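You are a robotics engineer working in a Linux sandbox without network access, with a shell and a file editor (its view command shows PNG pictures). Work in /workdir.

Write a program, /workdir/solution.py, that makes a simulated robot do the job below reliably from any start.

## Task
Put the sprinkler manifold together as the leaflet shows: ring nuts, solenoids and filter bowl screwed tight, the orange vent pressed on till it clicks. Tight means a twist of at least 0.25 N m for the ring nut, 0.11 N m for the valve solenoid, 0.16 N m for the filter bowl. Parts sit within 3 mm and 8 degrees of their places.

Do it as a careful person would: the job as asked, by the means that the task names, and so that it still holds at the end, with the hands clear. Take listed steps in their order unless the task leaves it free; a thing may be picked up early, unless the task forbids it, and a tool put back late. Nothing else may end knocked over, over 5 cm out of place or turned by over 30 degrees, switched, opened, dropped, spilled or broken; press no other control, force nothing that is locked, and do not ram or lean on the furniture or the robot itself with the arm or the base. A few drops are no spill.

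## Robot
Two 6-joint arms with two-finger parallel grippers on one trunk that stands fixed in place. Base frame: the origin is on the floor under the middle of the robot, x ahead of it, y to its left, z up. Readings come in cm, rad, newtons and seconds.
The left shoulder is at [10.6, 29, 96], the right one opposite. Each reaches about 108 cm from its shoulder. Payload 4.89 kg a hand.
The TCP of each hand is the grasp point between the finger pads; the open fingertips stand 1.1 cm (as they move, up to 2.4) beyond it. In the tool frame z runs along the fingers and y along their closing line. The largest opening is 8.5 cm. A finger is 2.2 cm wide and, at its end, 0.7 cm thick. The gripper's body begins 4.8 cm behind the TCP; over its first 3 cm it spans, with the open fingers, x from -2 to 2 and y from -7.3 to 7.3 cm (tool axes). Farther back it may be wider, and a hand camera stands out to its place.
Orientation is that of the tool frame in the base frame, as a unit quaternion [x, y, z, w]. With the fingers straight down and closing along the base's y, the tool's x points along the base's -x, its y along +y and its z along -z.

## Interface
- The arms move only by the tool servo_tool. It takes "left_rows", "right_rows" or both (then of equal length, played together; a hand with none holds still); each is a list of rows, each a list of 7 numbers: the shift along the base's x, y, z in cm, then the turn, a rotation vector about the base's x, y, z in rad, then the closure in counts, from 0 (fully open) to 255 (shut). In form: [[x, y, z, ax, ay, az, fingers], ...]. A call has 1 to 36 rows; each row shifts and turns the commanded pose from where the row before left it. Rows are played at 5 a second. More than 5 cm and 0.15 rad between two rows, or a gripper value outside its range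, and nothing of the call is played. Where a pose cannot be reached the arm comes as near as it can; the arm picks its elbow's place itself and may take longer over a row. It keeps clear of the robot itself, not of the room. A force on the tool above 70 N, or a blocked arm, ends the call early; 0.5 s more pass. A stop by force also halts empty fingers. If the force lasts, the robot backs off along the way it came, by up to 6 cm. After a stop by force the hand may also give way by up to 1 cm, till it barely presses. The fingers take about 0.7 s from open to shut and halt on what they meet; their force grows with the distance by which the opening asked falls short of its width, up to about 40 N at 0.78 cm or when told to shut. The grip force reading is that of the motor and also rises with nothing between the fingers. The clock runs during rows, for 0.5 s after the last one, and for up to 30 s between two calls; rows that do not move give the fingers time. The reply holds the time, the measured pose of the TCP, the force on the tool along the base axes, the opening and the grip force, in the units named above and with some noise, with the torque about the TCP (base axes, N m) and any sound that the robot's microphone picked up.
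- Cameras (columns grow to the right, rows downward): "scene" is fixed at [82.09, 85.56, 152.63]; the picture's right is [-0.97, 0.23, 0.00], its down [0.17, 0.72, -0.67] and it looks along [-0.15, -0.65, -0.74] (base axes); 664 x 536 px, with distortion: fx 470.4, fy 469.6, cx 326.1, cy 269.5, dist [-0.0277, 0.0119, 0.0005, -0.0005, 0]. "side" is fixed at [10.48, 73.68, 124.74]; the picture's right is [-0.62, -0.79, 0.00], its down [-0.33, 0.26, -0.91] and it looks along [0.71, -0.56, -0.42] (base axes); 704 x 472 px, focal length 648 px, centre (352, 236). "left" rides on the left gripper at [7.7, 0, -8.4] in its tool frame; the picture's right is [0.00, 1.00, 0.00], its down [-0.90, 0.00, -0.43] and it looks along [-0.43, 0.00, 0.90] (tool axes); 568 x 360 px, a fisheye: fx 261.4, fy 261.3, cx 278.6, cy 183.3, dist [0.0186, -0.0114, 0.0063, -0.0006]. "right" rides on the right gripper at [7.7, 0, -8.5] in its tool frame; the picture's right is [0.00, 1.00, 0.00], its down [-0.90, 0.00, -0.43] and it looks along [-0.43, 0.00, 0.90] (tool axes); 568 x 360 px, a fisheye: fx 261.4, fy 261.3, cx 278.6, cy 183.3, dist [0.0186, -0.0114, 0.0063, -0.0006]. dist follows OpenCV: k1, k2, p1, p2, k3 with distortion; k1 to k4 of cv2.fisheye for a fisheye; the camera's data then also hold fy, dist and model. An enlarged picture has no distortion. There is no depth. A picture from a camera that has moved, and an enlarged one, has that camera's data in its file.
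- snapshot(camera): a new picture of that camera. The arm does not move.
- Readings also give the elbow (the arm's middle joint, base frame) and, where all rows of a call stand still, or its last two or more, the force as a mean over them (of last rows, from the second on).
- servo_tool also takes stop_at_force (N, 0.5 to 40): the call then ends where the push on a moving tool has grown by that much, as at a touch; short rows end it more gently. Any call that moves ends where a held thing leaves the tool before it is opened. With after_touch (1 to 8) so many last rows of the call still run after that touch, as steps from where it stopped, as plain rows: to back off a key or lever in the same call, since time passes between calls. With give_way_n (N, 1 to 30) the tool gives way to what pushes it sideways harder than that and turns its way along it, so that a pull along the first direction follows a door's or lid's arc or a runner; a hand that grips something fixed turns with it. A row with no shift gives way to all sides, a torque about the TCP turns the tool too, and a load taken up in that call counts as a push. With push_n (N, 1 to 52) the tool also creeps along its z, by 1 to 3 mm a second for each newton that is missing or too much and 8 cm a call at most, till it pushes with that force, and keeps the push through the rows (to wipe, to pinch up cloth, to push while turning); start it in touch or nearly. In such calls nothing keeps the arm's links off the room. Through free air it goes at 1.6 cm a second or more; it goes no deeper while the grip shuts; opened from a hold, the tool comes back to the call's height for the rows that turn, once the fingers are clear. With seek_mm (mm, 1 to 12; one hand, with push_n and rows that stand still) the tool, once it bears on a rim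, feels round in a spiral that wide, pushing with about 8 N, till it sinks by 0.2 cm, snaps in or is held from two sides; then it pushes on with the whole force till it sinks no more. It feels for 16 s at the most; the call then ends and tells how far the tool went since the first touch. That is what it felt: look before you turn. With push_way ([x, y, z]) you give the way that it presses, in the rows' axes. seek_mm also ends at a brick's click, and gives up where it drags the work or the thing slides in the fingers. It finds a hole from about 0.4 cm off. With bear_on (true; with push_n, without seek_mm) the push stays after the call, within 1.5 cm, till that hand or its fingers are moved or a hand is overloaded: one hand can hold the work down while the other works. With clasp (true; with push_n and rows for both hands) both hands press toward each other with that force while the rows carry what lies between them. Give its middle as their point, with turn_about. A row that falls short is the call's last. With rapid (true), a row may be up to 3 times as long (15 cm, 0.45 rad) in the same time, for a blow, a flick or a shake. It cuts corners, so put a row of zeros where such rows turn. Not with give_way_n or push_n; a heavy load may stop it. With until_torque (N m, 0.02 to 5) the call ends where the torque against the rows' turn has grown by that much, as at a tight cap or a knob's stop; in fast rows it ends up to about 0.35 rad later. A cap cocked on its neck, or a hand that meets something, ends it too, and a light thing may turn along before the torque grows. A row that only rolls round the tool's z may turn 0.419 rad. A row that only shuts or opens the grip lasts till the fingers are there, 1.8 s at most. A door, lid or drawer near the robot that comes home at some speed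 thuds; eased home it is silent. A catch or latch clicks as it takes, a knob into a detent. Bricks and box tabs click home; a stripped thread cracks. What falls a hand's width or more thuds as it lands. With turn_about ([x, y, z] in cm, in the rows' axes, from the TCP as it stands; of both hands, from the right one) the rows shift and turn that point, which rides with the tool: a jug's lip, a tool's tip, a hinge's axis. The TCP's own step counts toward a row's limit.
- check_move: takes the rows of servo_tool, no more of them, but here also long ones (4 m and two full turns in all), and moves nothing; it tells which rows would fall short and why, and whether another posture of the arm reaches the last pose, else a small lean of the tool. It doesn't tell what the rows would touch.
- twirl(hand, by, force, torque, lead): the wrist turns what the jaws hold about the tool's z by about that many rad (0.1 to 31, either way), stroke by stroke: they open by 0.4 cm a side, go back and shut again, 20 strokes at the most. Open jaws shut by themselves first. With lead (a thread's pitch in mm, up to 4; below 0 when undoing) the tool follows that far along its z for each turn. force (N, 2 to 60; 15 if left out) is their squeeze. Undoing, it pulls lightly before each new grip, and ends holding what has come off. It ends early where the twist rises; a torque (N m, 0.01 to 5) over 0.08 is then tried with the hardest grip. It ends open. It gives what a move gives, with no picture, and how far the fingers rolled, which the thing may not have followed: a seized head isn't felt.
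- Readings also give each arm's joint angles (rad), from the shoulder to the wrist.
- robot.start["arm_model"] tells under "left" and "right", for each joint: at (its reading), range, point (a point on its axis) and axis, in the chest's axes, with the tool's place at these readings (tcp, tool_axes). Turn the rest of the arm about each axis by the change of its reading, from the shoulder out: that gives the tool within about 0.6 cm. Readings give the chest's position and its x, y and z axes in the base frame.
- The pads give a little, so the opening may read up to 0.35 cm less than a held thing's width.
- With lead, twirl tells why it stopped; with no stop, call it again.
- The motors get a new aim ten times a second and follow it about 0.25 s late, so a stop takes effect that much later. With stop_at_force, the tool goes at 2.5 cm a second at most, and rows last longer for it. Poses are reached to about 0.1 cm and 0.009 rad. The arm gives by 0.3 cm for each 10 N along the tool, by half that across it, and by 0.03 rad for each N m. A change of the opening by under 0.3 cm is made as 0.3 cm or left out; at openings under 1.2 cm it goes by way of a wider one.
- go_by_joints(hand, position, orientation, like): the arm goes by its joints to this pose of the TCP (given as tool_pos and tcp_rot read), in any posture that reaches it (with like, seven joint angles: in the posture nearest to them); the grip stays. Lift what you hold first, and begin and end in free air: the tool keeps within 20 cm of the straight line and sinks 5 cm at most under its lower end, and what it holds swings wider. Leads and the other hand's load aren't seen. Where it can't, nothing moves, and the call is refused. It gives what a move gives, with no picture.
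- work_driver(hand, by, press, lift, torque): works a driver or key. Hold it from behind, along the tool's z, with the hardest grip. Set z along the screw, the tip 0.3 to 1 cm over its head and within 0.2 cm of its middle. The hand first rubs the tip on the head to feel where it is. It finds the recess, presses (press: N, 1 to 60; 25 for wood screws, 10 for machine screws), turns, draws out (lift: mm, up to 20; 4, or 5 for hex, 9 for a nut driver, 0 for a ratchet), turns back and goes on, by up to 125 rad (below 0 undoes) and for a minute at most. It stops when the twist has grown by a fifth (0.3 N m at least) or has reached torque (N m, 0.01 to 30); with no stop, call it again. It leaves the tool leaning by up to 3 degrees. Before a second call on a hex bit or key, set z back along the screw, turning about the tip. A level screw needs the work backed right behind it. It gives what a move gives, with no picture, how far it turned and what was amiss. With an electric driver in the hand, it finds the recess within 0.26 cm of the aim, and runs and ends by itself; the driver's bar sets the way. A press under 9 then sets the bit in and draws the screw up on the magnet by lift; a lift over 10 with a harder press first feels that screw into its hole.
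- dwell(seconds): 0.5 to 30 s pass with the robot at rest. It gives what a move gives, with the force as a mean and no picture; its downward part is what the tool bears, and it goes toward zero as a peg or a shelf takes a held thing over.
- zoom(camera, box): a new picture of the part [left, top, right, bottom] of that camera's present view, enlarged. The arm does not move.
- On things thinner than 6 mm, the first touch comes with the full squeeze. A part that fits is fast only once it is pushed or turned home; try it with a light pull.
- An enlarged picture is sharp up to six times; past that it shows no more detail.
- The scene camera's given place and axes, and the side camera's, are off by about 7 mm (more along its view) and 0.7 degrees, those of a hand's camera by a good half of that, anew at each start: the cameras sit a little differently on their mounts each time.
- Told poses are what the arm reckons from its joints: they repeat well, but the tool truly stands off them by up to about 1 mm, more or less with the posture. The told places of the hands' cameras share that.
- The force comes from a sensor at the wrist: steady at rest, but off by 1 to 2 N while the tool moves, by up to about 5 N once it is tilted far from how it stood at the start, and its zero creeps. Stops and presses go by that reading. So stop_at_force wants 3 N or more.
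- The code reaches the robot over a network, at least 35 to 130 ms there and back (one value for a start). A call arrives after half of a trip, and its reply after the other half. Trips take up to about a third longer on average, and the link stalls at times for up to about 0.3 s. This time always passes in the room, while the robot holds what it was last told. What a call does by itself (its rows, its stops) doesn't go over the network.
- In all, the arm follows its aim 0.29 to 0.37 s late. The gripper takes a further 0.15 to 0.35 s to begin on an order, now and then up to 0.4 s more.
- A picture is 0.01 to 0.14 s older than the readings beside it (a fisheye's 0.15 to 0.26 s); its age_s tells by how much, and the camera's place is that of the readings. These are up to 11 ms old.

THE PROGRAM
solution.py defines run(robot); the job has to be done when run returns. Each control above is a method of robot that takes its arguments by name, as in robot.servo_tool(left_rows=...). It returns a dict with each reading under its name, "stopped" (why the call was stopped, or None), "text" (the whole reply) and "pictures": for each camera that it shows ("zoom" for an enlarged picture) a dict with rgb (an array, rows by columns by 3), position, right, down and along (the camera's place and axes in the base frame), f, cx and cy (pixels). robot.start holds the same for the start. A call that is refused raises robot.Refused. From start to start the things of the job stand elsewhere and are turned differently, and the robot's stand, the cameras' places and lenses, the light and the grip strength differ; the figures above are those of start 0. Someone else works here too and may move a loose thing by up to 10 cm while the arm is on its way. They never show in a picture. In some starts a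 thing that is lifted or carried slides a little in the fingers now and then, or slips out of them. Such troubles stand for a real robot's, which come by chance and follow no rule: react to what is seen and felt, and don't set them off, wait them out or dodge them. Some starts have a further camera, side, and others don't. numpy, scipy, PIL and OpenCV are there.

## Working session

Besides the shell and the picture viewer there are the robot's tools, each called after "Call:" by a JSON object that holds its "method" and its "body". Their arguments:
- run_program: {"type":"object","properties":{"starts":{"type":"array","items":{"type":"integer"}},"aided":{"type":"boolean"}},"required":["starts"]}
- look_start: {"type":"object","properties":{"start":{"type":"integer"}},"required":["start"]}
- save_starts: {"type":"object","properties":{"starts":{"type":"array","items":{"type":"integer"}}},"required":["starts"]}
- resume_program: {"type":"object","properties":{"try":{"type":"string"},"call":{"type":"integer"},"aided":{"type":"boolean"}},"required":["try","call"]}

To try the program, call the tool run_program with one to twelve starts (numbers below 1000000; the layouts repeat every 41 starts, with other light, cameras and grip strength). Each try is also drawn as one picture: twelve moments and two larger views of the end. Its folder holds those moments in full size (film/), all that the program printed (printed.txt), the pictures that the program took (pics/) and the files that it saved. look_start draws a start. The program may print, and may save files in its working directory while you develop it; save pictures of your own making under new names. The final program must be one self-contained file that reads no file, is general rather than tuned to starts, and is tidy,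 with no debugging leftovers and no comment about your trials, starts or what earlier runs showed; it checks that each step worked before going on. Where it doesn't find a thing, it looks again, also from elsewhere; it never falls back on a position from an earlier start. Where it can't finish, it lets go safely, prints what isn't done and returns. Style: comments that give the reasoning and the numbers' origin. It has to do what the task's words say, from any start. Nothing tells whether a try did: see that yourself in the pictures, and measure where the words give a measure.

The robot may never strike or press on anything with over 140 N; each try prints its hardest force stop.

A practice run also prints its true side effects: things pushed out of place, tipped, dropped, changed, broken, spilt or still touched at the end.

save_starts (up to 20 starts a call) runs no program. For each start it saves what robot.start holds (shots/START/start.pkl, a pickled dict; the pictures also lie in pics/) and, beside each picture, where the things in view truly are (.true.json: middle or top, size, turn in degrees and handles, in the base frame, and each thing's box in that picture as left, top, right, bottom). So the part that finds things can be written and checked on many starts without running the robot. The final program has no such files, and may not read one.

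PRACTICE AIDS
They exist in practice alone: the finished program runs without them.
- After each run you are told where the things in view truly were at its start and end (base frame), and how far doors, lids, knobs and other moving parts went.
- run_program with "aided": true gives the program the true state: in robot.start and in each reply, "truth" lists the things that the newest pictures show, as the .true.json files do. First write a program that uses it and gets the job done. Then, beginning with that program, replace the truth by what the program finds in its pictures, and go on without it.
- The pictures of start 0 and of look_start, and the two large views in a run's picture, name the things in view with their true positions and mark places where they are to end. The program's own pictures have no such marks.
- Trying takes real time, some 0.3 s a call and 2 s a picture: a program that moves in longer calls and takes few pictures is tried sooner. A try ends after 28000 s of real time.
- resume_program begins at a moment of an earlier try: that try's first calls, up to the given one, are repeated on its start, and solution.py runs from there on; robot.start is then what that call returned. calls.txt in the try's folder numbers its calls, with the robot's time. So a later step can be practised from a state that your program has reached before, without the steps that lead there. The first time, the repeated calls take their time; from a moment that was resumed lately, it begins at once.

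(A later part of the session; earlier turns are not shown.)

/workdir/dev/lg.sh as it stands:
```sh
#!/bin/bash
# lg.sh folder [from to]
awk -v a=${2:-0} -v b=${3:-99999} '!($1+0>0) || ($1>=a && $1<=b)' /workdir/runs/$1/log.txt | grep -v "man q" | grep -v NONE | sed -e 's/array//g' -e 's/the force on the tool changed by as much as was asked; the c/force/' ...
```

```bash
cd /workdir; cat src/f_job.py
```

```text
# ---------------------------------------------------------------- the job

class Job:
    def __init__(self, robot):
        self.bench = Bench()
        self.left, self.right = self.arms = [Arm(robot, side, self.bench) for side in ("left", "right")]
        self.random = np.random.default_rng(0)
        self.setbacks = 0      # since the last part was finished
        self.urgency = 1       # grows each time that the present part is set down, lest that go on for ever
        self.stale = False     # whether something may lie where the map does not have it
        self.blocked = []      # spots at which setting a part down has failed
        self.clarity = 0.0     # the share of the manifold's edges that the left camera can make out

    def missing(self, kind):
        return [seat for seat in kind.seats if (kind, seat) not in self.bench.fitted]

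    def use(self, arm):
        """One arm works at a time."""
        (self.right if arm is self.left else self.left).park()
        return arm

    # ---- finding things

    def wide_views(self, shift):
        return [view for arm in (self.right, self.left) for view in self.use(arm).survey(shift)]

    def look_over(self):
        """Maps the workplace, and learns from the manifold how each hand's camera truly sits."""
        bench = self.bench
        for shift in (0, 6, -6):
            views = self.wide_views(shift)
            if bench.find_manifold(views) > 0.4:   # 0.6 or more where it stands
                break
        else:
            raise Setback("the manifold is not to be seen")
        bench.find_leaflet(views)
        for view in views:
            bench.hide_leaflet(view)
        bench.map_fixtures(views)
        bench.fixed = np.maximum(bench.fixed, (bench.level + 8) * (bench.fixed > 0))   # parts may stand anywhere
        bench.update()
        bench.origin, bench.yaw, self.clarity = self.calibrate(self.left)
        bench.level = bench.origin[2]
        self.calibrate(self.right)
        bench.map_fixtures(views)
        bench.update()
        bench.find_parts(views, LEAFLET_ORDER, self.random)

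    def calibrate(self, arm):
        """Fits the manifold's pose, the tool's error and the camera's turn; returns that pose and its match."""
        def pose(x, view):
            return x[:3], spin(x[3]), camera.error_with(x[4:7], x[7:])

        camera, views = arm.camera, self.use(arm).look_round(self.bench.origin + 3 * UP, 14)
        start = np.r_[self.bench.trim_manifold(views), np.zeros(6)]
        spread = np.array([1, 1, 0.5, 0.1] + [0.1] * 3 + [0.007] * 3)   # the last six as the robot's data say
        best, best_quality = start, 0
        for attempt in range(10):
            first = start + 0.2 * bool(attempt) * spread * self.random.normal(size=10)
            x, quality = fit_edges(MANIFOLD_BODY, pose, start, spread, views,
                                   (0.7, 0.5, 0.4, 0.3, 0.2, 0.12, 0.1), 0.4, first=first)
            if quality > best_quality:
                best, best_quality = x, quality
            if best_quality > 0.5:
                break
        if best_quality < 0.3:
            raise Setback("the manifold's outline does not show clearly enough")
        camera.error = camera.error_with(best[4:7], best[7:])
        camera.tool_error = best[4:7].clip(-0.16, 0.16)   # it is about 1 mm; more would be the pictures' error
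        arm.aim = arm.at, arm.axes
        return best[:3], best[3], best_quality

    def follow_manifold(self, views, covers=()):
        """The manifold stands loose, so its place is renewed from each picture that shows it."""
        origin, yaw, quality = self.bench.fit_manifold(views, covers)
        if quality < 0.75 * self.clarity:   # at a wrong place it is under 0.7 of that, at the right one over 0.85
            raise Setback("the manifold is not where it was")
        self.bench.origin, self.bench.yaw = origin, yaw
        self.bench.update()

    def search(self, kind, shift):
        """Looks over the bench again; returns guesses at where parts of this kind are."""
        bench, views = self.bench, self.wide_views(shift)
        for view in views:
            bench.hide_leaflet(view)
        own = [view for view in views if view.camera is self.left.camera]   # the two arms differ by a mm or two
        try:
            self.follow_manifold(own)
        except Setback:
            bench.find_manifold(views)
            self.follow_manifold(own)
        bench.find_parts(views, list(filter(self.missing, LEAFLET_ORDER)), self.random)
        self.stale = False
        # One that has fallen onto the manifold comes first, as it may be in the next one's way.
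        seated = [bench.seated(kind, seat, kind.rest) for seat in self.missing(kind)]
        loose, strays = [part for part in bench.loose if part.kind is kind], bench.strays(kind, views, self.random)
        return seated + (strays + loose if len(loose) < len(seated) else loose + strays)

    def examine(self, guess, arm):
        """Measures a part's pose from close by. Returns None, and forgets it, if it is not there."""
        bench, kind = self.bench, guess.kind
        on_manifold = bench.over_manifold(guess.middle, 1.0)
        views = self.use(arm).look_closely(guess.middle, kind.size + (4.5 if on_manifold else 2.2))
        bench.loose = [other for other in bench.loose if other is not guess]
        covers, guesses = [], [guess]
        if on_manifold:
            self.follow_manifold(views, [guess.solid])
            covers = bench.covers()
            guesses += [bench.seated(kind, seat, height) for seat in self.missing(kind)
                        for height in {kind.rest, kind.home}
                        if np.linalg.norm(bench.on_manifold([*seat, 0])[:2] - guess.middle[:2]) < 3]
        guesses += search_colours(kind, views, guess.middle, ALL_WAYS, 0.8, 0.45, bench.unrest, self.random)
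        part, edges, colours = best_pose(guesses, views, bench.unrest, covers)
        if kind.either_way_up and part.axis[2] < 0:
            part.axis = -part.axis
        # Nothing that it could lean on is thinner than 0.3 cm, so a smaller lean is the fit's error.
        if angle_between(part.axis, UP) * 2 * kind.radius < 0.3:
            part.axis = UP
        # Bits of the manifold pass for a grey or black part with up to 0.43 of its edges.
        found = ((edges > 0.48 or edges + colours > 1.2 or not bench.over_manifold(part.middle))
                 and edges > 0.3 and edges + colours > 0.6 and bench.open[bench.cell(part.middle)] > 0
                 and bench.unrest(kind, part.middle[None], part.axis[None]) < 0.5 and not bench.within_manifold(part)
                 and not any(other is kind and overlap(part, bench.seated(kind, seat, kind.home))
                             for other, seat in bench.fitted))
        if found:
            bench.loose = [part] + [other for other in bench.loose if not overlap(part, other)]
        bench.update()
        return part if found else None

    def find(self, kind):
        """The next part of this kind, and the arm that has measured it."""
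        # If the first is gone it is a hazard in an unknown place, so the search comes at once.
        known = [] if self.stale else [part for part in self.bench.loose if part.kind is kind][:1]
        searches = (self.search(kind, shift) for shift in self.random.permutation([0, 5, -5]))
        for guess in itertools.chain(known, itertools.chain.from_iterable(searches)):
            arm = self.arm_for(guess)
            part = self.examine(guess, arm)
            if part:
                return part, arm
        self.setbacks += 3   # one more such round is of use, many are not
        raise Setback(f"no {kind.name} is to be seen")

    def arm_for(self, part):
        if self.bench.over_manifold(part.middle):
            return self.left
        grasp = self.plan(part, self.arms)
        return grasp.arm if grasp else min(self.arms, key=lambda arm: np.linalg.norm(arm.base - part.middle))

    # ---- planning

    def staging_spots(self, part):
        """A dozen good places for a part, all where the left hand can take it from above."""
        spots, costs = self.bench.spots(part.kind.radius)
        costs = costs + 0.012 * np.linalg.norm(spots - part.middle, axis=1) + self.shake(len(costs))
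        costs += self.left.strain(spots + [0.7, 0, part.kind.height + 6], hand_axes(self.left.heading(spots), 0 * costs))
        for place in self.blocked:
            costs += 3 * (np.linalg.norm(spots - place, axis=1) < 8)
        chosen = []
        for i in np.argsort(costs)[:np.isfinite(costs).sum()]:
            if len(chosen) < 12 and all(np.linalg.norm(spots[i] - spots[j]) > 5 for j in chosen):
                chosen.append(i)
        return spots[chosen], costs[chosen]

    def shake(self, shape):
        """Chance added to costs after setbacks, so that the same thing is not tried for ever."""
        return self.random.uniform(0, 0.5 * min(self.setbacks, 4), shape)

    def plan(self, part, arms, for_seat=True):
        """The best grasp: one that serves to fit the part if there is any, else one to set it down."""
        best, least, ways = None, np.inf, ways_to_hold(part.kind)
        with self.bench.without(part):
            if for_seat and self.left in arms:
                straight = [way for way in ways if way[2].axis[2] < -0.95]
                for cost, (_, width, held), at, axes in grasps(self.left, part, straight, self.shake):
                    cost += 1.5 * abs(held.axis[0])
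                    if cost < least:
                        cost += seat_poses(self.left, held, width, self.missing(part.kind)[0])[2].min()
                    if cost < least:
                        best, least = Grasp(self.left, at, axes, width, held, True), cost
                if least < 3 + self.setbacks:
                    return best
            spots, costs = self.staging_spots(part)
            for arm in arms:
                for cost, (_, width, held), at, axes in grasps(arm, part, ways, self.shake):
                    # The 1.5 stands for the second grip that this will take.
                    rest, place, _ = setting_down(arm, held, width, spots, costs, self.urgency, least - cost - 1.5)
                    if place is not None:
                        best, least = Grasp(arm, at, axes, width, held, False), cost + 1.5 + rest
            for arm in arms if best is None else []:
                for cost, (_, width, held), at, axes in grasps(arm, part, ways + ways_to_pinch(part.kind), self.shake, SCANT):
                    if cost < least:
                        best, least = Grasp(arm, at, axes, width, held, False, rough=True), cost
        return best

    # ---- handling

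    def confirm(self, arm, part):
        """A last look, from just before the grip, that a part is still where it was measured."""
        views = [arm.look(part.middle, part.kind.size + 1)]
        covers = self.bench.covers() if self.bench.over_manifold(part.middle, 1.0) else []
        seen, edges = fit_part(part, views, (0.1, 0.1, 0.1, 0.05, 0.05), covers=covers)
        match = edges + max(colour_quality(seen, views), -0.15)   # glare on its top can wash the colour out
        if match < 0.45 or np.linalg.norm(seen.middle - part.middle) > 0.5:
            raise Setback(f"the {part.kind.name} is not where it was")

    def reach(self, arm, at, axes, width, part=None, spare=SPARE):
        """Brings the open fingers round a thing."""
        arm.width = width
        self.use(arm).grip(width + spare)
        arm.travel(at - APPROACH * axes[:, 2], axes, still=3)
        if part:
            self.confirm(arm, part)
        if arm.glide(at, step=0.3, still=2, stop_at_force=5) and np.linalg.norm(arm.at - at) > 0.3:
            arm.let_go(spare)
            raise Setback("the fingers met something on their way")

    def pick_up(self, part, grasp):
        arm = grasp.arm
        self.reach(arm, grasp.at, grasp.axes, grasp.width, part, SCANT if grasp.rough else SPARE)
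        if grasp.rough:
            arm.grip(0)
            arm.width = max(arm.gap, 0.3)
        arm.squeeze()
        self.bench.loose.remove(part)
        self.bench.update()
        arm.load = grasp.held
        arm.expect_free(arm.glide(arm.aim[0] + 2 * UP, step=0.4, still=3, stop_at_force=10))
        arm.measure_load()

    def hover(self, arm, goal, on_manifold):
        """Trims the hand's pose till the held part is seen to be at `goal()`."""
        for _ in range(4):
            view = arm.measure_load()
            held = arm.load.carried(arm.at, arm.axes)
            if on_manifold:
                self.follow_manifold([view, arm.look(goal().middle - 2 * UP, 10)], [held.solid])
            lean = np.cross(held.axis, goal().axis)
            axes = turn(unit(lean) * angle_between(held.axis, goal().axis)) @ arm.axes
            at = goal().middle - axes @ arm.load.middle
            if np.linalg.norm(lean) > 0.3 or not np.isfinite(arm.strain(at[None], axes[None])[0]):
                raise Setback("the part has turned in the fingers")
            close = np.linalg.norm(at - arm.at) < 0.3 and np.linalg.norm(lean) < 0.06
            arm.expect_free(arm.glide(at, axes, 0.5, 0 if close else 3, stop_at_force=8))
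            if close:
                return

    def set_down(self, arm):
        """Stands the held part on a free spot, or lays it there."""
        spots, costs = self.staging_spots(arm.load.carried(arm.at, arm.axes))
        _, at, axes = setting_down(arm, arm.load, arm.width, spots, costs, self.urgency)
        if at is None:
            raise Setback("no place to set the part down")
        self.blocked.append(at)
        goal = arm.load.carried(at + 1.3 * UP, axes)
        arm.travel(at + 1.3 * UP, axes, still=3)
        if goal.axis[2] > 0.99:
            self.hover(arm, lambda: goal, False)
        arm.lower(2)
        self.blocked.clear()
        self.urgency += 1
        self.bench.loose.insert(0, arm.load.carried(arm.at, arm.axes))
        self.bench.update()
        arm.let_go()

    def put_on(self, kind):
        """Lowers the part that the left hand holds onto its seat, and lets go."""
        arm, bench, seat = self.left, self.bench, self.missing(kind)[0]

        def short():
            return arm.load.carried(arm.at, arm.axes).middle[2] - bench.seated(kind, seat, kind.rest).middle[2]

        for _ in range(3):
            at, axes, costs = seat_poses(arm, arm.load, arm.width, seat)
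            # The grip was chosen to have room; if it is a hair off, the fingers may brush the seat.
            costs = np.minimum(costs, 3 + hindrance(arm, at + 0.3 * UP, axes, arm.width, 0, arm.load))
            if not np.isfinite(costs.min()):
                raise Setback("the part cannot be put on as it is held")
            best = (costs + self.shake(len(costs))).argmin()
            arm.travel(at[best] + (kind.rim + 1.2 - kind.home) * UP, axes[best], still=3)
            self.hover(arm, lambda: bench.seated(kind, seat, kind.rim + 1.2), True)
            arm.lower(short() + 0.4)
            if short() > (kind.ledge - kind.rest) / 2:
                arm.glide(arm.at, still=4, push_n=6, seek_mm=3, push_way=[0, 0, -1])
                arm.expect_free(None)
            if short() < (kind.ledge - kind.rest) * 0.65:
                bench.loose.insert(0, bench.seated(kind, seat, kind.rest))
                bench.update()
                arm.let_go(SCANT)
                return
            arm.expect_free(arm.glide(arm.at + (kind.rim + 1.2 - kind.rest - short()) * UP, step=0.4))
        raise Setback(f"the {kind.name} does not go onto its seat")

    def above_seat(self, part, seat, hold, width, depth):
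        """The best pose, fingers straight down, for a part's own height `hold` when it is home."""
        with self.bench.without(part):
            at, axes, costs = seat_poses(self.left, held_part(part.kind, hold, width, depth), width, seat)
        costs += self.left.strain(at, axes @ spin(1.8))   # the wrist needs room to tighten
        if not np.isfinite(costs.min()):
            raise Setback("the seat cannot be got at")
        best = (costs + self.shake(len(costs))).argmin()
        return at[best], axes[best]

    def screw(self, part, seat, cocked):
        """Runs a thread down and tightens it. One that has jammed short of home is first undone."""
        arm, kind = self.left, part.kind
        hold, width = kind.holds[0]
        at, axes = self.above_seat(part, seat, hold, width, 0.9)
        self.reach(arm, at + (kind.rest - kind.home) * UP, axes, width, part)
        arm.squeeze()
        arm.glide(arm.at - 0.1 * UP)
        if cocked:
            arm.call("twirl", hand=arm.side, by=-13, force=30, lead=-kind.pitch)
        arm.call("twirl", hand=arm.side, by=15, force=15, torque=0.8 * kind.tight, lead=kind.pitch)   # two turns
        arm.let_go()

        self.reach(arm, at, axes, width)
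        zero = arm.twist(4)
        arm.squeeze()
        # Pressing on it keeps the manifold from turning along; the arm gives 0.03 cm for each N.
        arm.glide(arm.aim[0] - 0.03 * 40 * kind.tight * UP, step=0.15)
        # The twist goes well beyond what is asked, and is read at rest, where the sensor is steady.
        twist = 0
        for _ in range(30):
            arm.glide(arm.aim[0], arm.aim[1] @ spin(0.06 if twist < kind.tight else 0.03), still=2)
            twist = arm.twist(1) - zero
            if twist > 1.3 * kind.tight + 0.04:
                twist = arm.twist(4) - zero
                if twist > 1.2 * kind.tight + 0.03:
                    break
        else:
            twist = arm.twist(4) - zero
        arm.let_go()
        if twist < kind.tight + 0.04:
            raise Setback(f"the {kind.name} turns and does not get tight")

    def press(self, part, seat):
        """Presses the vent home with the shut fingertips."""
        arm, kind = self.left, part.kind
        at, axes = self.above_seat(part, seat, kind.height, 0, 0)
        self.use(arm).grip(0)
        above = at + (part.middle[2] - self.bench.seated(kind, seat, kind.home).middle[2] + 0.7) * UP
        arm.travel(above, axes, still=3)
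        self.confirm(arm, part)
        for force in (26, 38):   # push fits take up to 30 N
            if not arm.clicked:
                arm.glide(at - 1.5 * UP, step=0.08, stop_at_force=force)
                arm.glide(above)
        if not arm.clicked:
            raise Setback(f"the {kind.name} does not click")

    def beyond_reach(self):
        """How far the farthest free seat is past where the left hand can work straight from above."""
        seats = self.bench.on_manifold([(*seat, 17) for kind in LEAFLET_ORDER for seat in self.missing(kind)])
        return max(np.linalg.norm(self.left.raised(seat, FINGERS_DOWN, 0)[0] - seat) for seat in seats)

    def draw_nearer(self):
        """Slides the manifold toward the robot by its main pipe."""
        arm, options = self.left, []
        for (point, width), yaw in itertools.product(PIPE_HOLDS, self.bench.yaw + np.array([0, np.pi])):
            at, axes = self.bench.on_manifold(point) + (fingertip(width) - 0.6) * UP, hand_axes(yaw, 0)
            options.append((hindrance(arm, at[None], axes[None], width)[0] + self.shake(1)[0], at, axes, width))
        cost, at, axes, width = min(options, key=lambda option: option[0])
        if not np.isfinite(cost):
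            raise Setback("the manifold is out of reach")
        self.reach(arm, at, axes, width)
        arm.squeeze()
        start = arm.at
        arm.glide(start - [self.beyond_reach() + 2, 0, 0], step=0.3, stop_at_force=25)
        self.bench.origin = self.bench.origin + (arm.at - start) * [1, 1, 0]
        self.bench.update()
        self.stale = True   # it may have pushed things aside
        arm.let_go()

    # ---- the steps

    def seat_under(self, part):
        """The free seat that a part stands on, if any, and how far it is above its final height."""
        for seat in self.missing(part.kind):
            off = part.middle - self.bench.seated(part.kind, seat, part.kind.home).middle
            if np.hypot(*off[:2]) < 0.3 and off[2] < part.kind.rest - part.kind.home + 0.3 and part.axis[2] > 0.992:
                return seat, off[2]
        return None, None

    def make_room(self, part, arm):
        """For a part that cannot be gripped: moves a neighbour that is in the way, or else the part itself."""
        neighbours = [other for other in self.bench.loose[1:] if np.linalg.norm(other.middle - part.middle) < 8]
        for other in neighbours:
            with self.bench.without(other):
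                helps = self.plan(part, [arm])
            other = helps and self.examine(other, arm)
            grasp = other and self.plan(other, [arm], for_seat=False)
            if grasp:
                self.pick_up(other, grasp)
                self.set_down(arm)
                return
        with self.bench.without(part):
            cost, at, axes, shift = dragging(arm, part, self.shake)
        if not np.isfinite(cost):
            raise Setback(f"there is no way to get at the {part.kind.name}")
        self.use(arm).grip(0)
        arm.travel(at + UP, axes)
        arm.lower(1.5)
        arm.glide(arm.aim[0] - 0.15 * UP)   # the arm's give makes that 5 N
        arm.glide(arm.aim[0] + shift, step=0.3, stop_at_force=12)
        arm.glide(arm.aim[0] - APPROACH * axes[:, 2], step=0.8)
        part.middle = part.middle + shift
        self.setbacks += 1

    def move(self, part, arm):
        """Takes a part to its seat, or to where that can be done from."""
        kind, grasp = part.kind, self.plan(part, [arm])
        if grasp is None:
            self.make_room(part, arm)
            return
        self.pick_up(part, grasp)
        if grasp.for_seat:
            self.left.clicked = False
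            self.put_on(kind)
        else:
            self.set_down(arm)

    def empty(self, arm):
        if arm.load:
            self.set_down(arm)
        elif arm.closure == 255 and arm.gap > 0.3:
            arm.let_go()

    def fit(self, kind):
        """Fits one more part of this kind, going by what each look at it shows."""
        self.setbacks, self.urgency, fastened = 0, 1, False
        for _ in range(24):
            if self.setbacks > 14:
                break
            try:
                for arm in self.arms:
                    self.empty(arm)
                part, arm = self.find(kind)
                seat, above = self.seat_under(part)
                if self.beyond_reach():
                    self.draw_nearer()
                elif seat is None:
                    fastened = False
                    self.move(part, arm)
                elif kind.rest == kind.home or (fastened and above < 0.28):
                    self.bench.loose.remove(part)
                    self.bench.fitted.append((kind, seat))
                    self.bench.update()
                    return True
                elif kind.pitch:
                    self.screw(part, seat, cocked=fastened)
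                    fastened = True
                else:
                    self.press(part, seat)
                    fastened = True
            except (Setback, ValueError) as setback:   # the latter from a fit to pictures that show nothing
                print(f"{kind.name}: {setback}")
                self.setbacks += 1
                self.stale = True
        return False

    def finish(self):
        """Leaves both hands empty and clear of the bench."""
        for arm in self.arms * 3:
            try:
                self.empty(arm)
                arm.park()
            except Setback as setback:
                print(setback)


def run(robot):
    job = Job(robot)
    try:
        job.look_over()
        # The leaflet's order is binding, so a part that cannot be fitted ends the work.
        all(job.fit(kind) for kind in LEAFLET_ORDER for _ in kind.seats)
    except Setback as setback:
        print(setback)
    job.finish()
    undone = [kind.name for kind in LEAFLET_ORDER for _ in job.missing(kind)]
    print(f"Not fitted: {', '.join(undone)}." if undone else "The manifold is put together.")
```

```bash
cd /workdir; cat src/d_arm.py
```

```text
# ---------------------------------------------------------------- the arms

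FINGERS_DOWN = np.diag([-1.0, 1.0, -1.0])   # with the camera on the robot's side
JOINTS = [0, 1, 3, 4, 5, 6]                 # the third of the seven readings is no joint
APPROACH = 4.0   # the last stretch to a grasp, and the first away from it, runs along the fingers
SPARE = 1.1      # how much wider than the part the fingers are on that stretch


def hand_axes(yaw, pitch):
    """Fingers down, turned by `yaw`; a pitch below 0 swings them away from the camera's side."""
    return spin(yaw) @ FINGERS_DOWN @ turn(np.multiply.outer(pitch, [0, 1.0, 0]))


class Arm:
    """One arm with its gripper and camera. The right one is the left one's mirror image."""

    def __init__(self, robot, side, bench):
        self.robot, self.side, self.bench = robot, side, bench
        self.reply = robot.start
        self.camera = Camera(robot.start["pictures"][side], self.reading("tool_pos"), self.axes)
        self.closure = 0
        self.load, self.width = None, 0.0   # the held part, in the tool frame, and its width at the pads
        self.firm_gap = 0.0                 # the opening that was read when it was gripped
        self.clicked = False
        self.aim = self.at, self.axes

        model = robot.start["arm_model"][side]
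        points, axes, self.limits = (np.array(model[key])[JOINTS] for key in ("point", "axis", "range"))
        chest = np.array(robot.start["chest axes"])
        self.base = robot.start["chest position"] + points[0] @ chest
        self.own_axes = chest.T * [1, np.sign(points[0, 1]), 1]
        self.upper, self.fore = np.linalg.norm(np.cross(np.diff(points[1:4], axis=0), axes[1]), axis=1)
        self.offset = abs((points[5] - points[0]) @ axes[1])
        self.link = abs((points[5] - points[4]) @ axes[4])
        self.hand = abs((model["tcp"] - points[4]) @ axes[5])

    def reading(self, name):
        return np.array(self.reply[f"{self.side}_{name}"], float)

    @property
    def at(self):
        return self.reading("tool_pos") + self.axes @ self.camera.tool_error

    @property
    def axes(self):
        return Rotation.from_quat(self.reading("tcp_rot")).as_matrix()

    @property
    def gap(self):
        return float(self.reading("finger_gap"))

    @property
    def joints(self):
        return self.reading("joint angles")[JOINTS]

    # ---- kinematics, in the posture with the elbow up

    def solve(self, at, axes):
        """Joint angles for poses of the TCP; NaN where one is out of reach or near a joint's end."""
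        x, z = axes[..., 0] @ self.own_axes, axes[..., 2] @ self.own_axes
        wrist = (at - self.base) @ self.own_axes - self.hand * z
        with np.errstate(invalid="ignore"):
            heading = (np.arctan2(wrist[..., 1], wrist[..., 0])
                       + np.arcsin(self.offset / np.hypot(wrist[..., 0], wrist[..., 1]).clip(self.offset)))
            out, across = np.moveaxis(spin(heading), -1, 0)[:2]
            link = unit(np.cross(z, across))
            end = wrist - self.link * link
            ahead, high = dot(end, out), end[..., 2]
            elbow = np.arccos((ahead ** 2 + high ** 2 - self.upper ** 2 - self.fore ** 2)
                              / (2 * self.upper * self.fore))
            shoulder = np.arctan2(ahead, high) - np.arctan2(self.fore * np.sin(elbow),
                                                            self.upper + self.fore * np.cos(elbow))
            joints = np.stack([-heading, shoulder, elbow, shoulder + elbow + np.arctan2(link[..., 2], dot(link, out)),
                               np.pi / 2 + np.arcsin(dot(z, across)),
                               np.arctan2(dot(np.cross(link, x), z), -dot(link, x))], -1)
        good = ((joints > self.limits[:, 0] + 0.07) & (joints < self.limits[:, 1] - 0.07)).all(-1)
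        good &= np.abs(dot(z, across)) < 0.88   # beyond, two wrist axes line up and whip round
        return np.where(good[..., None], joints, np.nan)

    def forward(self, joints):
        """The TCP's place and axes, and the middles of the bulky wrist joints."""
        out, across = np.moveaxis(spin(-joints[..., 0]), -1, 0)[:2]
        shoulder, elbow, pitch, swing, roll = np.moveaxis(joints[..., None], -2, 0)[1:]
        slope = shoulder + elbow
        end = (self.upper * (np.sin(shoulder) * out + np.cos(shoulder) * UP)
               + self.fore * (np.sin(slope) * out + np.cos(slope) * UP))
        link = np.cos(slope - pitch) * out - np.sin(slope - pitch) * UP
        z = np.sin(swing) * np.cross(across, link) - np.cos(swing) * across
        x = np.sin(roll) * np.cross(z, link) - np.cos(roll) * link
        wrist = end - self.offset * across + self.link * link
        points = np.stack([wrist + self.hand * z, end, wrist - self.link * link, wrist], -2)
        points = points @ self.own_axes.T + self.base
        x, z = x @ self.own_axes.T, z @ self.own_axes.T
        return points[..., 0, :], np.stack([x, np.cross(z, x), z], -1), points[..., 1:, :]

    def wrist_room(self, joints):
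        """How far balls of 7 cm round the wrist joints are above the bench and its things."""
        shell = np.r_[[-7 * UP], 5 * circle(6) - 5 * UP]
        points = self.forward(joints)[2][..., None, :] + shell
        return self.bench.headroom(points, self.bench.wide).min(-1)

    def strain(self, at, axes):
        """A cost for poses: more toward full stretch and the roll's ends, endless in impossible ones."""
        joints = self.solve(at, axes) if len(at) else np.zeros((0, 6))
        good = ~np.isnan(joints[:, 0])
        if good.any():
            good[good] = self.wrist_room(joints[good]) > 0
        return np.where(good, 2 * np.maximum(0, 0.45 - joints[:, 2]) + 0.03 * joints[:, 5] ** 2, np.inf)

    # ---- moving

    def call(self, control, **arguments):
        try:
            self.reply = getattr(self.robot, control)(**arguments)
        except self.robot.Refused as refusal:
            raise Setback(f"the robot refused: {refusal}") from refusal
        self.aim = self.at, self.axes
        self.clicked |= "heard: snap" in self.reply["text"]
        return self.reply["stopped"]

    def play(self, places, axes, still=0, **options):
        """Goes through these poses; returns why it was stopped, if it was."""
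        places, axes = np.r_[[self.aim[0]], places], np.r_[[self.aim[1]], axes]
        shifts = np.diff(places - axes @ self.camera.tool_error, axis=0)
        rows = np.r_[np.c_[shifts, turn_between(axes[:-1], axes[1:])], np.zeros((still, 6))]
        rows = [row + [self.closure] for row in rows.tolist()]
        for first in range(0, len(rows), 36):
            stopped = self.call("servo_tool", **{f"{self.side}_rows": rows[first:first + 36]}, **options)
            if stopped:
                return stopped
        # Rows add to the commanded pose, round which the arm settles within about 1 mm. Going
        # on from the readings alone would add that scatter to the next move.
        miss, twist = self.at - places[-1], turn_between(axes[-1], self.axes)
        if np.linalg.norm(miss) < 0.25 and np.linalg.norm(twist) < 0.02:
            self.aim = places[-1] + 0.3 * miss, turn(0.3 * twist) @ axes[-1]
        return None

    def glide(self, at, axes=None, step=3.0, still=0, **options):
        """Moves the TCP along a straight line."""
        start, start_axes = self.aim
        twist = np.zeros(3) if axes is None else turn_between(start_axes, axes)
        count = int(max(np.linalg.norm(at - start) / step, np.linalg.norm(twist) / 0.12)) + 1
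        shares = np.arange(1, count + 1)[:, None] / count
        return self.play(start + shares * (at - start), turn(shares * twist) @ start_axes, still, **options)

    def swing(self, start, goal, step):
        """Poses along a straight way in joint angles, at most `step` and 0.135 rad apart (0.15 is the limit)."""
        for count in itertools.count(max(1, int(np.abs(goal - start).max() / 0.15))):
            joints = np.linspace(start, goal, count + 1)
            at, axes, _ = self.forward(joints)
            if (np.linalg.norm(np.diff(at, axis=0), axis=1).max() < step
                    and np.linalg.norm(turn_between(axes[:-1], axes[1:]), axis=1).max() < min(0.135, step / 15)):
                return joints, at, axes

    def raised(self, at, axes, height):
        """A place at least this high over `at`, drawn toward the shoulder as far as reach demands."""
        inward = unit((self.base - at) * [1, 1, 0])
        places = np.r_[at[:2], max(at[2], height)] + np.arange(0, 30, 0.5)[:, None] * inward
        joints = self.solve(places, np.broadcast_to(axes, (len(places), 3, 3)))
        first = np.argmax(~np.isnan(joints[:, 0]))
        return places[first], joints[first]

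    def route(self, at, axes, step):
        """Poses from over the hand's to over this one, as low as is safe, and the room to spare at each."""
        outline, lowest = np.vstack(hand_points(round(self.gap, 1))), 0
        if self.load:
            outline = np.r_[outline, self.load.skin[::9]]
        elif np.linalg.norm((at - self.at)[:2]) > 6:
            # Parts may have been moved unseen, so the empty hand passes over the tallest of them anywhere.
            lowest = self.bench.level + self.bench.BOARD + BOWL.height + 0.5
        for height in np.arange(min(self.at[2], at[2]), 118, 1.5):
            (leave, start), (arrive, goal) = self.raised(*self.aim, height), self.raised(at, axes, height)
            if np.isnan(start[0]):
                start = self.joints
            if np.isnan(goal[0]):
                continue
            joints, places, turns = self.swing(start, goal, step)
            # The model is a few mm off the readings; both ends are bent onto the poses that are meant.
            shares = np.linspace(0, 1, len(places))[:, None]
            places = places + (1 - shares) * (leave - places[0]) + shares * (arrive - places[-1])
            turns = turn((1 - shares) * turn_between(turns[0], self.aim[1])) @ turns
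            swept = carried(outline, places, turns)
            room = np.minimum(self.bench.headroom(swept, self.bench.wide) - 1.5, self.wrist_room(joints))
            if room.min() > 0 and swept[..., 2].min() > lowest:
                return places, turns, room
        raise Setback("no free way for the arm")

    def travel(self, at, axes, still=0):
        """Goes up, across and down to a pose.

        A part is carried slowly and hugs what lies below: if it falls, it neither flies nor rolls far.
        """
        step = 1.3 if self.load else 4.3
        places, turns, room = self.route(at, axes, step)
        if self.load:
            needs, count = places[:, 2] - room, np.arange(len(places))
            needs[[0, -1]] = np.maximum(needs[[0, -1]], [self.aim[0][2], at[2]])
            low = np.c_[places[:, :2], (needs - step * np.abs(count - count[:, None])).max(1)]
            if not np.isnan(self.solve(low, turns)).any():
                places = low
        if np.linalg.norm(places[0] - self.aim[0]) > 0.3:
            self.expect_free(self.glide(places[0], step=min(step, 3)))
        there = np.linalg.norm(places[-1] - at) < 0.01
        self.expect_free(self.play(places[1:], turns[1:], still * there))
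        if not there:
            stopped = self.glide(at, axes, 0.6, still, stop_at_force=10)
            if stopped:
                self.glide(places[-1], step=1.3)
            self.expect_free(stopped)

    def expect_free(self, stopped):
        if self.load and (self.gap < 0.7 * self.firm_gap or "left the tool" in str(stopped)):
            self.load = None
            raise Setback("the part slipped out of the fingers")
        if stopped:
            raise Setback(f"the {self.side} arm was stopped: {stopped}")

    def grip(self, gap):
        """Sets the opening; 0 squeezes with full force."""
        closure = int(np.clip(255 * (1 - gap / WIDEST), 0, 255))
        if closure != self.closure or abs(self.gap - gap) > 0.3:
            self.closure = closure
            self.glide(self.aim[0], still=1)

    def squeeze(self):
        self.grip(0)
        self.firm_gap = self.gap
        if not 0.8 * self.width - 0.15 < self.gap < self.width + 0.4:   # rubber gives by a sixth
            self.let_go()
            raise Setback("the fingers did not close on what they were meant to")

    def let_go(self, spare=SPARE):
        """Opens a little, and draws back along the fingers."""
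        self.grip(self.width + spare)
        self.load = None
        self.glide(self.aim[0] - APPROACH * self.axes[:, 2], step=0.8)

    def lower(self, distance):
        """Goes down till the held part touches. At 0.6 cm a second the late stop adds some 6 N."""
        self.glide(self.aim[0] - distance * UP, step=0.12, stop_at_force=4)
        self.expect_free(None)

    def twist(self, readings):
        """The mean torque about the vertical, at rest; one reading is 0.03 N m uncertain."""
        values = [self.reading("moment")[2]]
        while len(values) < readings:
            self.call("dwell", seconds=0.5)
            values.append(self.reading("moment")[2])
        return np.mean(values)

    def park(self):
        """Waits high up before its own shoulder, out of the other arm's way and sight."""
        place = self.base + self.own_axes @ [46, 2, 12]
        if np.linalg.norm(self.at - place) > 2:
            self.travel(place, FINGERS_DOWN)

    # ---- looking

    def zoom(self, box):
        picture = self.robot.zoom(camera=self.side, box=[int(round(edge)) for edge in box])["pictures"]["zoom"]
        return View(picture, self.camera)

    def look(self, point, radius):
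        """An enlarged picture of a ball round `point`. The lens maps angles evenly to pixels."""
        camera = self.camera
        local = ((point - self.at) @ self.axes - camera.at) @ camera.axes
        centre = unit(local[:2]) * angle_between(local, UP) * camera.focal + camera.centre
        half = min(camera.focal * np.arctan(radius / np.linalg.norm(local)), 160)
        centre = centre.clip(half, camera.size - half)
        return self.zoom(np.r_[centre - half, centre + half]).hide_hand(self.gap)

    def measure_load(self):
        """Sees how the part lies in the fingers, in which it may slide; returns the picture."""
        view = self.look(self.load.carried(self.at, self.axes).middle, self.load.kind.size + 1.5)
        part, match = fit_held(self.load, view, min(1, self.gap / self.width))
        if match > 0.3:   # 0.5 to 0.9 where it fits
            self.load = part
        return view

    def viewpoints(self, point, distance, yaws, pitches, aside=0.0, above=0.2):
        """Poses that show `point` so many rad off the picture's middle, and their cost."""
        axes = hand_axes(yaws, pitches)
        sight = self.camera.axes @ unit([np.tan(aside), -np.tan(above), 1])
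        at = point - dot(axes, (self.camera.at + np.multiply.outer(distance, sight))[..., None, :])
        room = self.bench.headroom(carried(np.vstack(hand_points(WIDEST)), at, axes), self.bench.wide)
        return at, axes, self.strain(at, axes) + np.where(room > 1.5, 0, np.inf)

    def visit(self, at, axes, point, radius):
        # A picture is up to 0.26 s old and the arm 0.37 s late, hence the rows that stand still.
        self.travel(at, axes, still=3)
        return self.look(point, radius)

    def heading(self, point):
        return np.arctan2(point[..., 1] - self.base[1], point[..., 0] - self.base[0])

    def look_closely(self, point, radius, turned=0.0):
        """Three pictures, about 35 degrees apart, from a hand turned by about `turned`."""
        self.grip(WIDEST)
        turns, pitches = np.array(list(itertools.product(np.arange(-2.4, 2.5, 0.4), (0, -0.2, -0.4, -0.6, -0.8)))).T
        for distance in (22, 27, 33):
            sets = [self.viewpoints(point, distance, self.heading(point) + turns, pitches, *offsets)
                    for offsets in ((-0.3, 0.0), (0.3, 0.0), (0.0, 0.42))]
            costs = sum(cost for _, _, cost in sets) + np.abs(turns - turned) - 2 * pitches
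            best = costs.argmin()
            if np.isfinite(costs[best]):
                return [self.visit(at[best], axes[best], point, radius) for at, axes, _ in sets]
        raise Setback("no place to look from")

    def look_round(self, point, radius):
        """Up to six pictures with the hand turned and tilted in ways as different as reach allows."""
        turns, pitches, distances = np.array(list(itertools.product(
            np.arange(-2.1, 2.2, 0.35), (0.3, 0, -0.3, -0.6, -0.8), (24, 30)))).T
        at, axes, costs = self.viewpoints(point, distances, self.heading(point) + turns, pitches)
        at, axes, turns = (values[np.isfinite(costs)] for values in (at, axes, turns))
        chosen = [np.abs(turns).argmin()]
        while len(chosen) < min(6, len(at)):
            apart = [np.linalg.norm(axes - axes[i], axis=1) @ [1, 1, 2.5] for i in chosen]
            chosen.append(np.min(apart, 0).argmax())
        return [self.visit(at[i], axes[i], point, radius) for i in sorted(chosen, key=lambda i: turns[i])]

    def survey(self, shift=0.0):
        """Wide pictures of this arm's half of the bench, from 40 cm above it."""
        self.grip(WIDEST)
        places = {"left": [(84, 62), (72, 48), (82, 34), (72, 18)], "right": [(80, -26), (70, -12), (72, 4)]}
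        views = []
        for x, y in places[self.side]:
            at = self.raised(np.array([x - abs(shift), y + shift, 0]), FINGERS_DOWN, self.bench.level + 31)[0]
            self.travel(at, FINGERS_DOWN, still=3)
            views.append(self.zoom([self.camera.centre[0] - 160, 0, self.camera.centre[0] + 160, 320]))
        if self.camera.wood is None:
            self.camera.align_to_pads(views)
            self.camera.wood = self.bench.commonest_tone(views)
        return [view.hide_hand(WIDEST) for view in views]
```

```bash
cd /workdir; cat dev/h_log.py; ls runs | tail -20; dev/lg.sh 027_start84 600 800
```

```text
# ======== development harness: logs only
import sys,pickle,time,traceback,copy
np.set_printoptions(precision=2,suppress=True,linewidth=250)
class H: truth=[]; calls=0; zooms=0; t=0; events=[]; last={}; job=None; log=None
SHORT={'diaphragm':'valve diaphragm','spring':'bonnet spring','bonnet':'valve bonnet','solenoid':'valve solenoid'}
def say(*a): print(f'{H.t:6.0f} c{H.calls}',*a,file=H.log)
def terr(p):
    T=[t for t in H.truth if t['name']==SHORT.get(p.kind.name,p.kind.name)]
    if not T: return None
    t=min(T,key=lambda t:np.linalg.norm(p.middle-t['centre'])); return (p.middle-t['centre']).round(2),t.get('tilt')
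def tilt(p): return round(float(np.degrees(angle_between(p.axis,UP))))
def pk(p): return p and (p.kind.name,np.array(p.middle),np.array(p.axis))
def vk(v): return dict(n=v.n,f=v.focal,cx=v.centre[0]+.5,cy=v.centre[1]+.5,position=v.told_at,along=v.told_axes[:,2],right=v.told_axes[:,0],gap=v.gap,side=v.side)
def state():
    B=H.job.bench; return dict(origin=B.origin,yaw=B.yaw,fitted=[(k.name,s) for k,s in B.fitted],loose=[pk(p) for p in B.loose],truth=H.truth,call=H.calls)
class Proxy:
    def __init__(s,r): s.r=r; s.start=r.start; s.Refused=r.Refused
    def __getattr__(s,name):
        def f(**k):
            H.calls+=1; r=getattr(s.r,name)(**k); H.t=r.get('time',H.t)
            if name=='zoom': H.zooms+=1; H.truth=r.get('truth',[])
            else:
                side='left' if 'left_rows' in k or k.get('hand')=='left' else 'right'
                notes=[l for l in r['text'].split('\n') if any(w in l for w in('heard','rolled','went since','strokes'))]
                if r['stopped'] or notes or 'push_n' in k:
                    say('  ~',name[:5],{a:b for a,b in k.items() if 'rows' not in a and a not in('hand','push_way')},str(r['stopped']).split('hand): ')[-1][:60],notes,np.array(r[side+'_tool_pos']),'F',np.array(r[side+'_ft_force']),'Mz',r[side+'_moment'][2],'gap',r[side+'_finger_gap'])
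            return r
        return f
def wrap(owner,name):
    def deco(f):
        old=owner[name] if isinstance(owner,dict) else getattr(owner,name); new=lambda *a,**k:f(old,*a,**k)
        owner.__setitem__(name,new) if isinstance(owner,dict) else setattr(owner,name,new)
    return deco
@wrap(Arm,'zoom')
def _(old,s,box): v=old(s,box); v.n=H.zooms-1; v.side=s.side; v.gap=s.gap; H.last.setdefault('views',[]).append(v); H.last['views']=H.last['views'][-8:]; return v
@wrap(globals(),'best_pose')
def _(old,*a,**k): r=old(*a,**k); H.last['pose']=r; return r
@wrap(globals(),'fit_part')
def _(old,*a,**k): r=old(*a,**k); H.last.setdefault('fits',[]).append(r); H.last['fits']=H.last['fits'][-6:]; return r
@wrap(Bench,'fit_manifold')
def _(old,s,views,covers=()):
    st=state(); r=old(s,views,covers); M=[t for t in H.truth if 'manifold' in t['name']]
    say(f'  man q{r[2]:.2f} d',r[0]-s.origin,f'{np.degrees(r[1]-s.yaw):.2f}',M and (np.array(M[0]['centre'])-r[0]),f'pic{views[0].n}')
    H.events.append(dict(e='man',views=[vk(v) for v in views],covers=[(c.outline,c.at,c.axes[:,2]) for c in covers],r=r,**st)); return r
@wrap(globals(),'fit_held')
def _(old,*a,**k): r=old(*a,**k); H.last['held']=r; return r
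@wrap(Arm,'twist')
def _(old,s,n): r=old(s,n); H.last.setdefault('tw',[]).append(f'{r:.2f}'+'*'*(n>1)); return r
@wrap(Job,'calibrate')
def _(old,s,arm): r=old(s,arm); say('cal',arm.side,r,arm.camera.error*[10,10,10,1e3,1e3,1e3],arm.camera.tool_error*10); return r
@wrap(Bench,'find_parts')
def _(old,s,views,*a,**k):
    st=state(); old(s,views,*a,**k); say('parts',*[f'{p.kind.name.split()[-1][:3]}({p.middle[0]:.0f},{p.middle[1]:.0f})' for p in s.loose])
    H.events.append(dict(e='parts',views=[vk(v) for v in views],**st))
@wrap(Job,'examine')
def _(old,s,guess,arm):
    st=state(); r=old(s,guess,arm); p,e,c=H.last['pose']; views=H.last['views'][-3:]
    seat=min((p.middle-s.bench.seated(p.kind,x,p.kind.home).middle for x in p.kind.seats),key=np.linalg.norm)
    say('examine',guess.kind.name,arm.side,'OK' if r else 'NONE',p.middle,f'tilt {tilt(p)} e{e:.2f} c{c:.2f} err',terr(p),f'seat {seat}' if np.linalg.norm(seat)<4 else '',f'pic{views[0].n}')
    H.events.append(dict(e='examine',views=[vk(v) for v in views],guess=pk(guess),r=(pk(p),e,c),after=state(),**st)); return r
@wrap(Job,'pick_up')
def _(old,s,part,g):
    say('pick',g.arm.side,'SEAT' if g.for_seat else 'ROUGH' if g.rough else 'stage',f'hand tilt {np.degrees(angle_between(g.axes[:,2],-UP)):.0f} held',g.held.middle,f'lean {np.degrees(np.arctan2(g.held.axis[0],-g.held.axis[2])):.0f} w{g.width}'); return old(s,part,g)
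@wrap(Job,'confirm')
def _(old,s,arm,part):
    H.last['fits']=[]
    try: return old(s,arm,part)
    finally:
        p,e=H.last['fits'][-1]; v=H.last['views'][-1]; say(f'  pre e{e:.2f} c{colour_quality(p,[v]):.2f} d',p.middle-part.middle,'err',terr(part),f'gap {arm.gap} pic{v.n}')
        H.events.append(dict(e='pre',views=[vk(v)],guess=pk(part),**state()))
@wrap(Arm,'measure_load')
def _(old,arm):
    before=arm.load; st=state(); v=old(arm); p=arm.load.carried(arm.at,arm.axes); e=H.last['held'][1]; t=terr(p)
    say(f'  load e{e:.2f}{" KEPT"*bool(e<=.3)} d',arm.load.middle-before.middle,f'turned {np.degrees(angle_between(arm.load.axis,before.axis)):.1f} tilt {tilt(p)} err(tool)',t and (t[0]@arm.axes,t[1]),f'gap {arm.gap} pic{v.n}')
    H.events.append(dict(e='load',views=[vk(v)],before=pk(before),r=pk(arm.load),at=arm.at,axes=arm.axes,width=arm.width,**{**st,'truth':H.truth})); return v
@wrap(Job,'screw')
def _(old,s,*a,**k):
    H.last['tw']=[]; say('screw',k)
    try: return old(s,*a,**k)
    finally: say('  twists',*H.last['tw'])
@wrap(Arm,'lower')
def _(old,s,d):
    old(s,d); p=s.load and s.load.carried(s.at,s.axes); p and say('  lowered',p.middle,f'low {p.skin[:,2].min()-s.bench.level:.2f} rest {p.kind.rest} tilt {tilt(p)}')
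for n in ('press','set_down','search','draw_nearer','make_room'):
    wrap(Job,n)(lambda old,*a,n=n:(say(n),old(*a))[1])
@wrap(Job,'fit')
def _(old,s,kind):
    H.events.append(dict(e='fit',kind=kind.name,**state())); say('=====',kind.name); r=old(s,kind); dump(); return r
@wrap(Setback,'__init__')
def _(old,s,*a):
    say('!!!!! SETBACK',*a); old(s,*a); H.sb=getattr(H,'sb',0)+1
    if H.job.setbacks>=7 or H.sb>45: raise RuntimeError('harness: too many setbacks')
@wrap(Job,'__init__')
def _(old,s,r): H.job=s; old(s,r)
def dump():
    B=H.job.bench; pickle.dump(dict(events=H.events,cams={a.side:(a.camera.error,a.camera.wood) for a in H.job.arms},camdict={a.side:a.camera.__dict__ for a in H.job.arms},bench={k:getattr(B,k) for k in('level','fixed','boards','bare','open','leaflet')}),open('log.pkl','wb'))
plain_run=run
def run(robot):
    H.log=open('log.txt','w',buffering=1); out=sys.stdout; sys.stdout=H.log
    try: plain_run(Proxy(robot))
    except Exception: traceback.print_exc(file=H.log); print('CRASH',file=out)
    dump(); import resource,os; say('end; cpu',round(time.process_time()),'MB',resource.getrusage(0).ru_maxrss//1024,os.environ.get('OMP_NUM_THREADS'),cv2.getNumThreads(),'fitted',len(H.job.bench.fitted)); print('fitted',len(H.job.bench.fitted),file=out)
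022_start52
023_start43
023_start46
023_start48
023_start50
023_start53
023_start56
023_start63
023_start67
024_start48
025_start50
026_start50
027_start83
027_start84
027_start85
027_start86
027_start87
027_start88
027_start89
027_start90
ring nut: the ring nut is not where it was
 604 c293 examine ring nut left OK [77.55 16.48 80.73] tilt 0 e0.79 c0.72 err (([ 0.05, -0.12, 0.03]), 0) seat [ 0.01 -0.01 0.56] pic105
 604 c293 screw {'cocked': False}
 613 c296 pre e0.88 c0.68 d [ 0.01 0.02 -0.01] err (([ 0.05, -0.12, 0.03]), 0) gap 6.92 pic108
 680 c300 ~ twirl {'by': 15, 'force': 15, 'torque': 0.2, 'lead': 3} the twist at the wrist rose to the torque asked for ['fingers rolled: 12.584', 'strokes: 7'] [77.51 16
 741 c347 twists 0.05* 0.09 0.42 0.22* 0.55 0.30* 0.45 0.23* 0.33 0.40 0.19 0.08 0.57 0.36* 0.38 0.38 0.24 0.35 0.62 0.34* 0.17 0.56 0.44*
 748 c354 !!!!! SETBACK the manifold is not where it was
ring nut: the manifold is not where it was
 748 c354 search
 774 c370 !!!!! SETBACK the manifold is not where it was
 774 c370 parts ven(92,-7) bow(95,-15) scr(83,57) nut(79,4) sol(76,-6) sol(86,4)
 800 c376 examine ring nut left OK [77.42 16.57 80.11] tilt 0 e0.72 c0.61 err (([ 0.02, -0.13, 0.01]), 0) seat [-0.01 -0.02 -0.06] pic119
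 800 c376 ===== ring nut
The manifold is put together.
```

```bash
cd /workdir; for s in 83 84 85 86 87 88 89 90; do echo == $s; grep -h "twists" runs/027_start$s/log.txt | cut -c1-200; done; awk '$1>=600 && $1<=800' runs/027_start84/log.txt | grep "man q"
```

```text
== 83
   654 c308   twists 0.03* 0.44 0.27* 0.41 0.33* 0.38 0.35 0.36 0.28 0.21 0.35 0.59 0.39*
   821 c373   twists 0.03* 0.17 0.53 0.32* 0.67 0.54*
  1046 c464   twists 0.02* 0.16 0.17 0.19 0.18 0.20 0.18 0.19 0.29 0.26*
  1263 c554   twists 0.02* 0.13 0.18 0.16 0.19 0.22 0.20*
  1527 c669   twists 0.00* 0.21 0.26 0.24*
== 84
   741 c347   twists 0.05* 0.09 0.42 0.22* 0.55 0.30* 0.45 0.23* 0.33 0.40 0.19 0.08 0.57 0.36* 0.38 0.38 0.24 0.35 0.62 0.34* 0.17 0.56 0.44*
   958 c435   twists 0.03* 0.34 0.34 0.35 0.27 0.11 0.60 0.36*
  1168 c520   twists 0.05* 0.22 0.24 0.23*
  1416 c630   twists 0.03* 0.19 0.20 0.21 0.23 0.22*
  1692 c745   twists 0.03* 0.29 0.28*
== 85
   663 c315   twists 0.01* 0.15 0.68 0.43*
   822 c376   twists 0.01* 0.23 0.58 0.35*
  1016 c462   twists 0.00* 0.18 0.19 0.18*
  1230 c554   twists 0.01* 0.18 0.19 0.19 0.19 0.18 0.16 0.32 0.28*
  1498 c673   twists -0.01* 0.30 0.28*
== 86
   722 c324   twists -0.00* 0.09 0.48 0.19* 0.64 0.41*
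   903 c394   twists -0.01* 0.43 0.22* 0.35 0.24 0.13 0.36 0.16* 0.68 0.48*
  1104 c478   twists -0.01* 0.16 0.18 0.16*
  1313 c564   twists -0.02* 0.16 0.16 0.18 0.17*
  1640 c702   twists 0.01* 0.22 0.26 0.23*
== 87
   606 c282   twists 0.00* 0.24 0.54 0.17* 0.51 0.20* 0.19 0.25 0.76 0.36*
   782 c346   twists -0.00* 0.29 0.44 0.22* 0.79 0.35*
   993 c432   twists 0.01* 0.17 0.18 0.19 0.19*
  1206 c518   twists -0.01* 0.17 0.18 0.18*
  1542 c656   twists -0.01* 0.22 0.27 0.22*
== 88
   599 c278   twists -0.04* 0.36 0.20* 0.63 0.32*
   773 c342   twists -0.04* 0.26 0.49 0.27* 0.53 0.30*
   987 c428   twists -0.07* 0.10 0.13 0.12*
  1352 c580   twists -0.05* 0.09 0.11 0.14 0.14*
  1626 c696   twists -0.05* 0.17 0.22 0.20*
== 89
   636 c296   twists 0.03* 0.10 0.36 0.52 0.37*
   798 c357   twists 0.02* 0.10 0.55 0.36*
  1014 c446   twists 0.03* 0.17 0.18 0.18 0.18 0.22 0.20*
  1222 c534   twists 0.02* 0.18 0.19 0.20 0.23 0.22*
  1498 c651   twists 0.05* 0.29 0.28 0.31 0.27*
== 90
   626 c300   twists 0.05* 0.37 0.47 0.32* 0.52 0.34* 0.49 0.30* 0.41 0.42 0.32* 0.39 0.32 0.30 0.23 0.18 0.75 0.47*
   805 c374   twists 0.04* 0.27 0.41 0.29* 0.37 0.35 0.32 0.28 0.20 0.45 0.26* 0.70 0.42*
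  1330 c615   twists 0.03* 0.18 0.21 0.21 0.24 0.21*
  1680 c771   twists 0.04* 0.20 0.18 0.23 0.20* 0.22 0.22 0.24 0.21*
  2031 c929   twists 0.06* 0.34 0.30*
   604 c293   man q0.67 d [-0.   -0.05  0.04] 0.04 [-0.01  0.04  3.43] pic105
   748 c354   man q0.37 d [ 0.15 -0.16 -0.02] -6.75 [0.04 0.19 3.45] pic109
   774 c370   man q0.35 d [ 0.03 -0.21  0.01] -6.19 [0.16 0.24 3.42] pic115
   774 c370   man q0.53 d [ 0.13 -0.44  0.04] 1.68 [-0.03  0.04  3.48] pic115
   800 c376   man q0.51 d [-0.04 -0.02  0.04] -0.13 [0.   0.06 3.44] pic119
```

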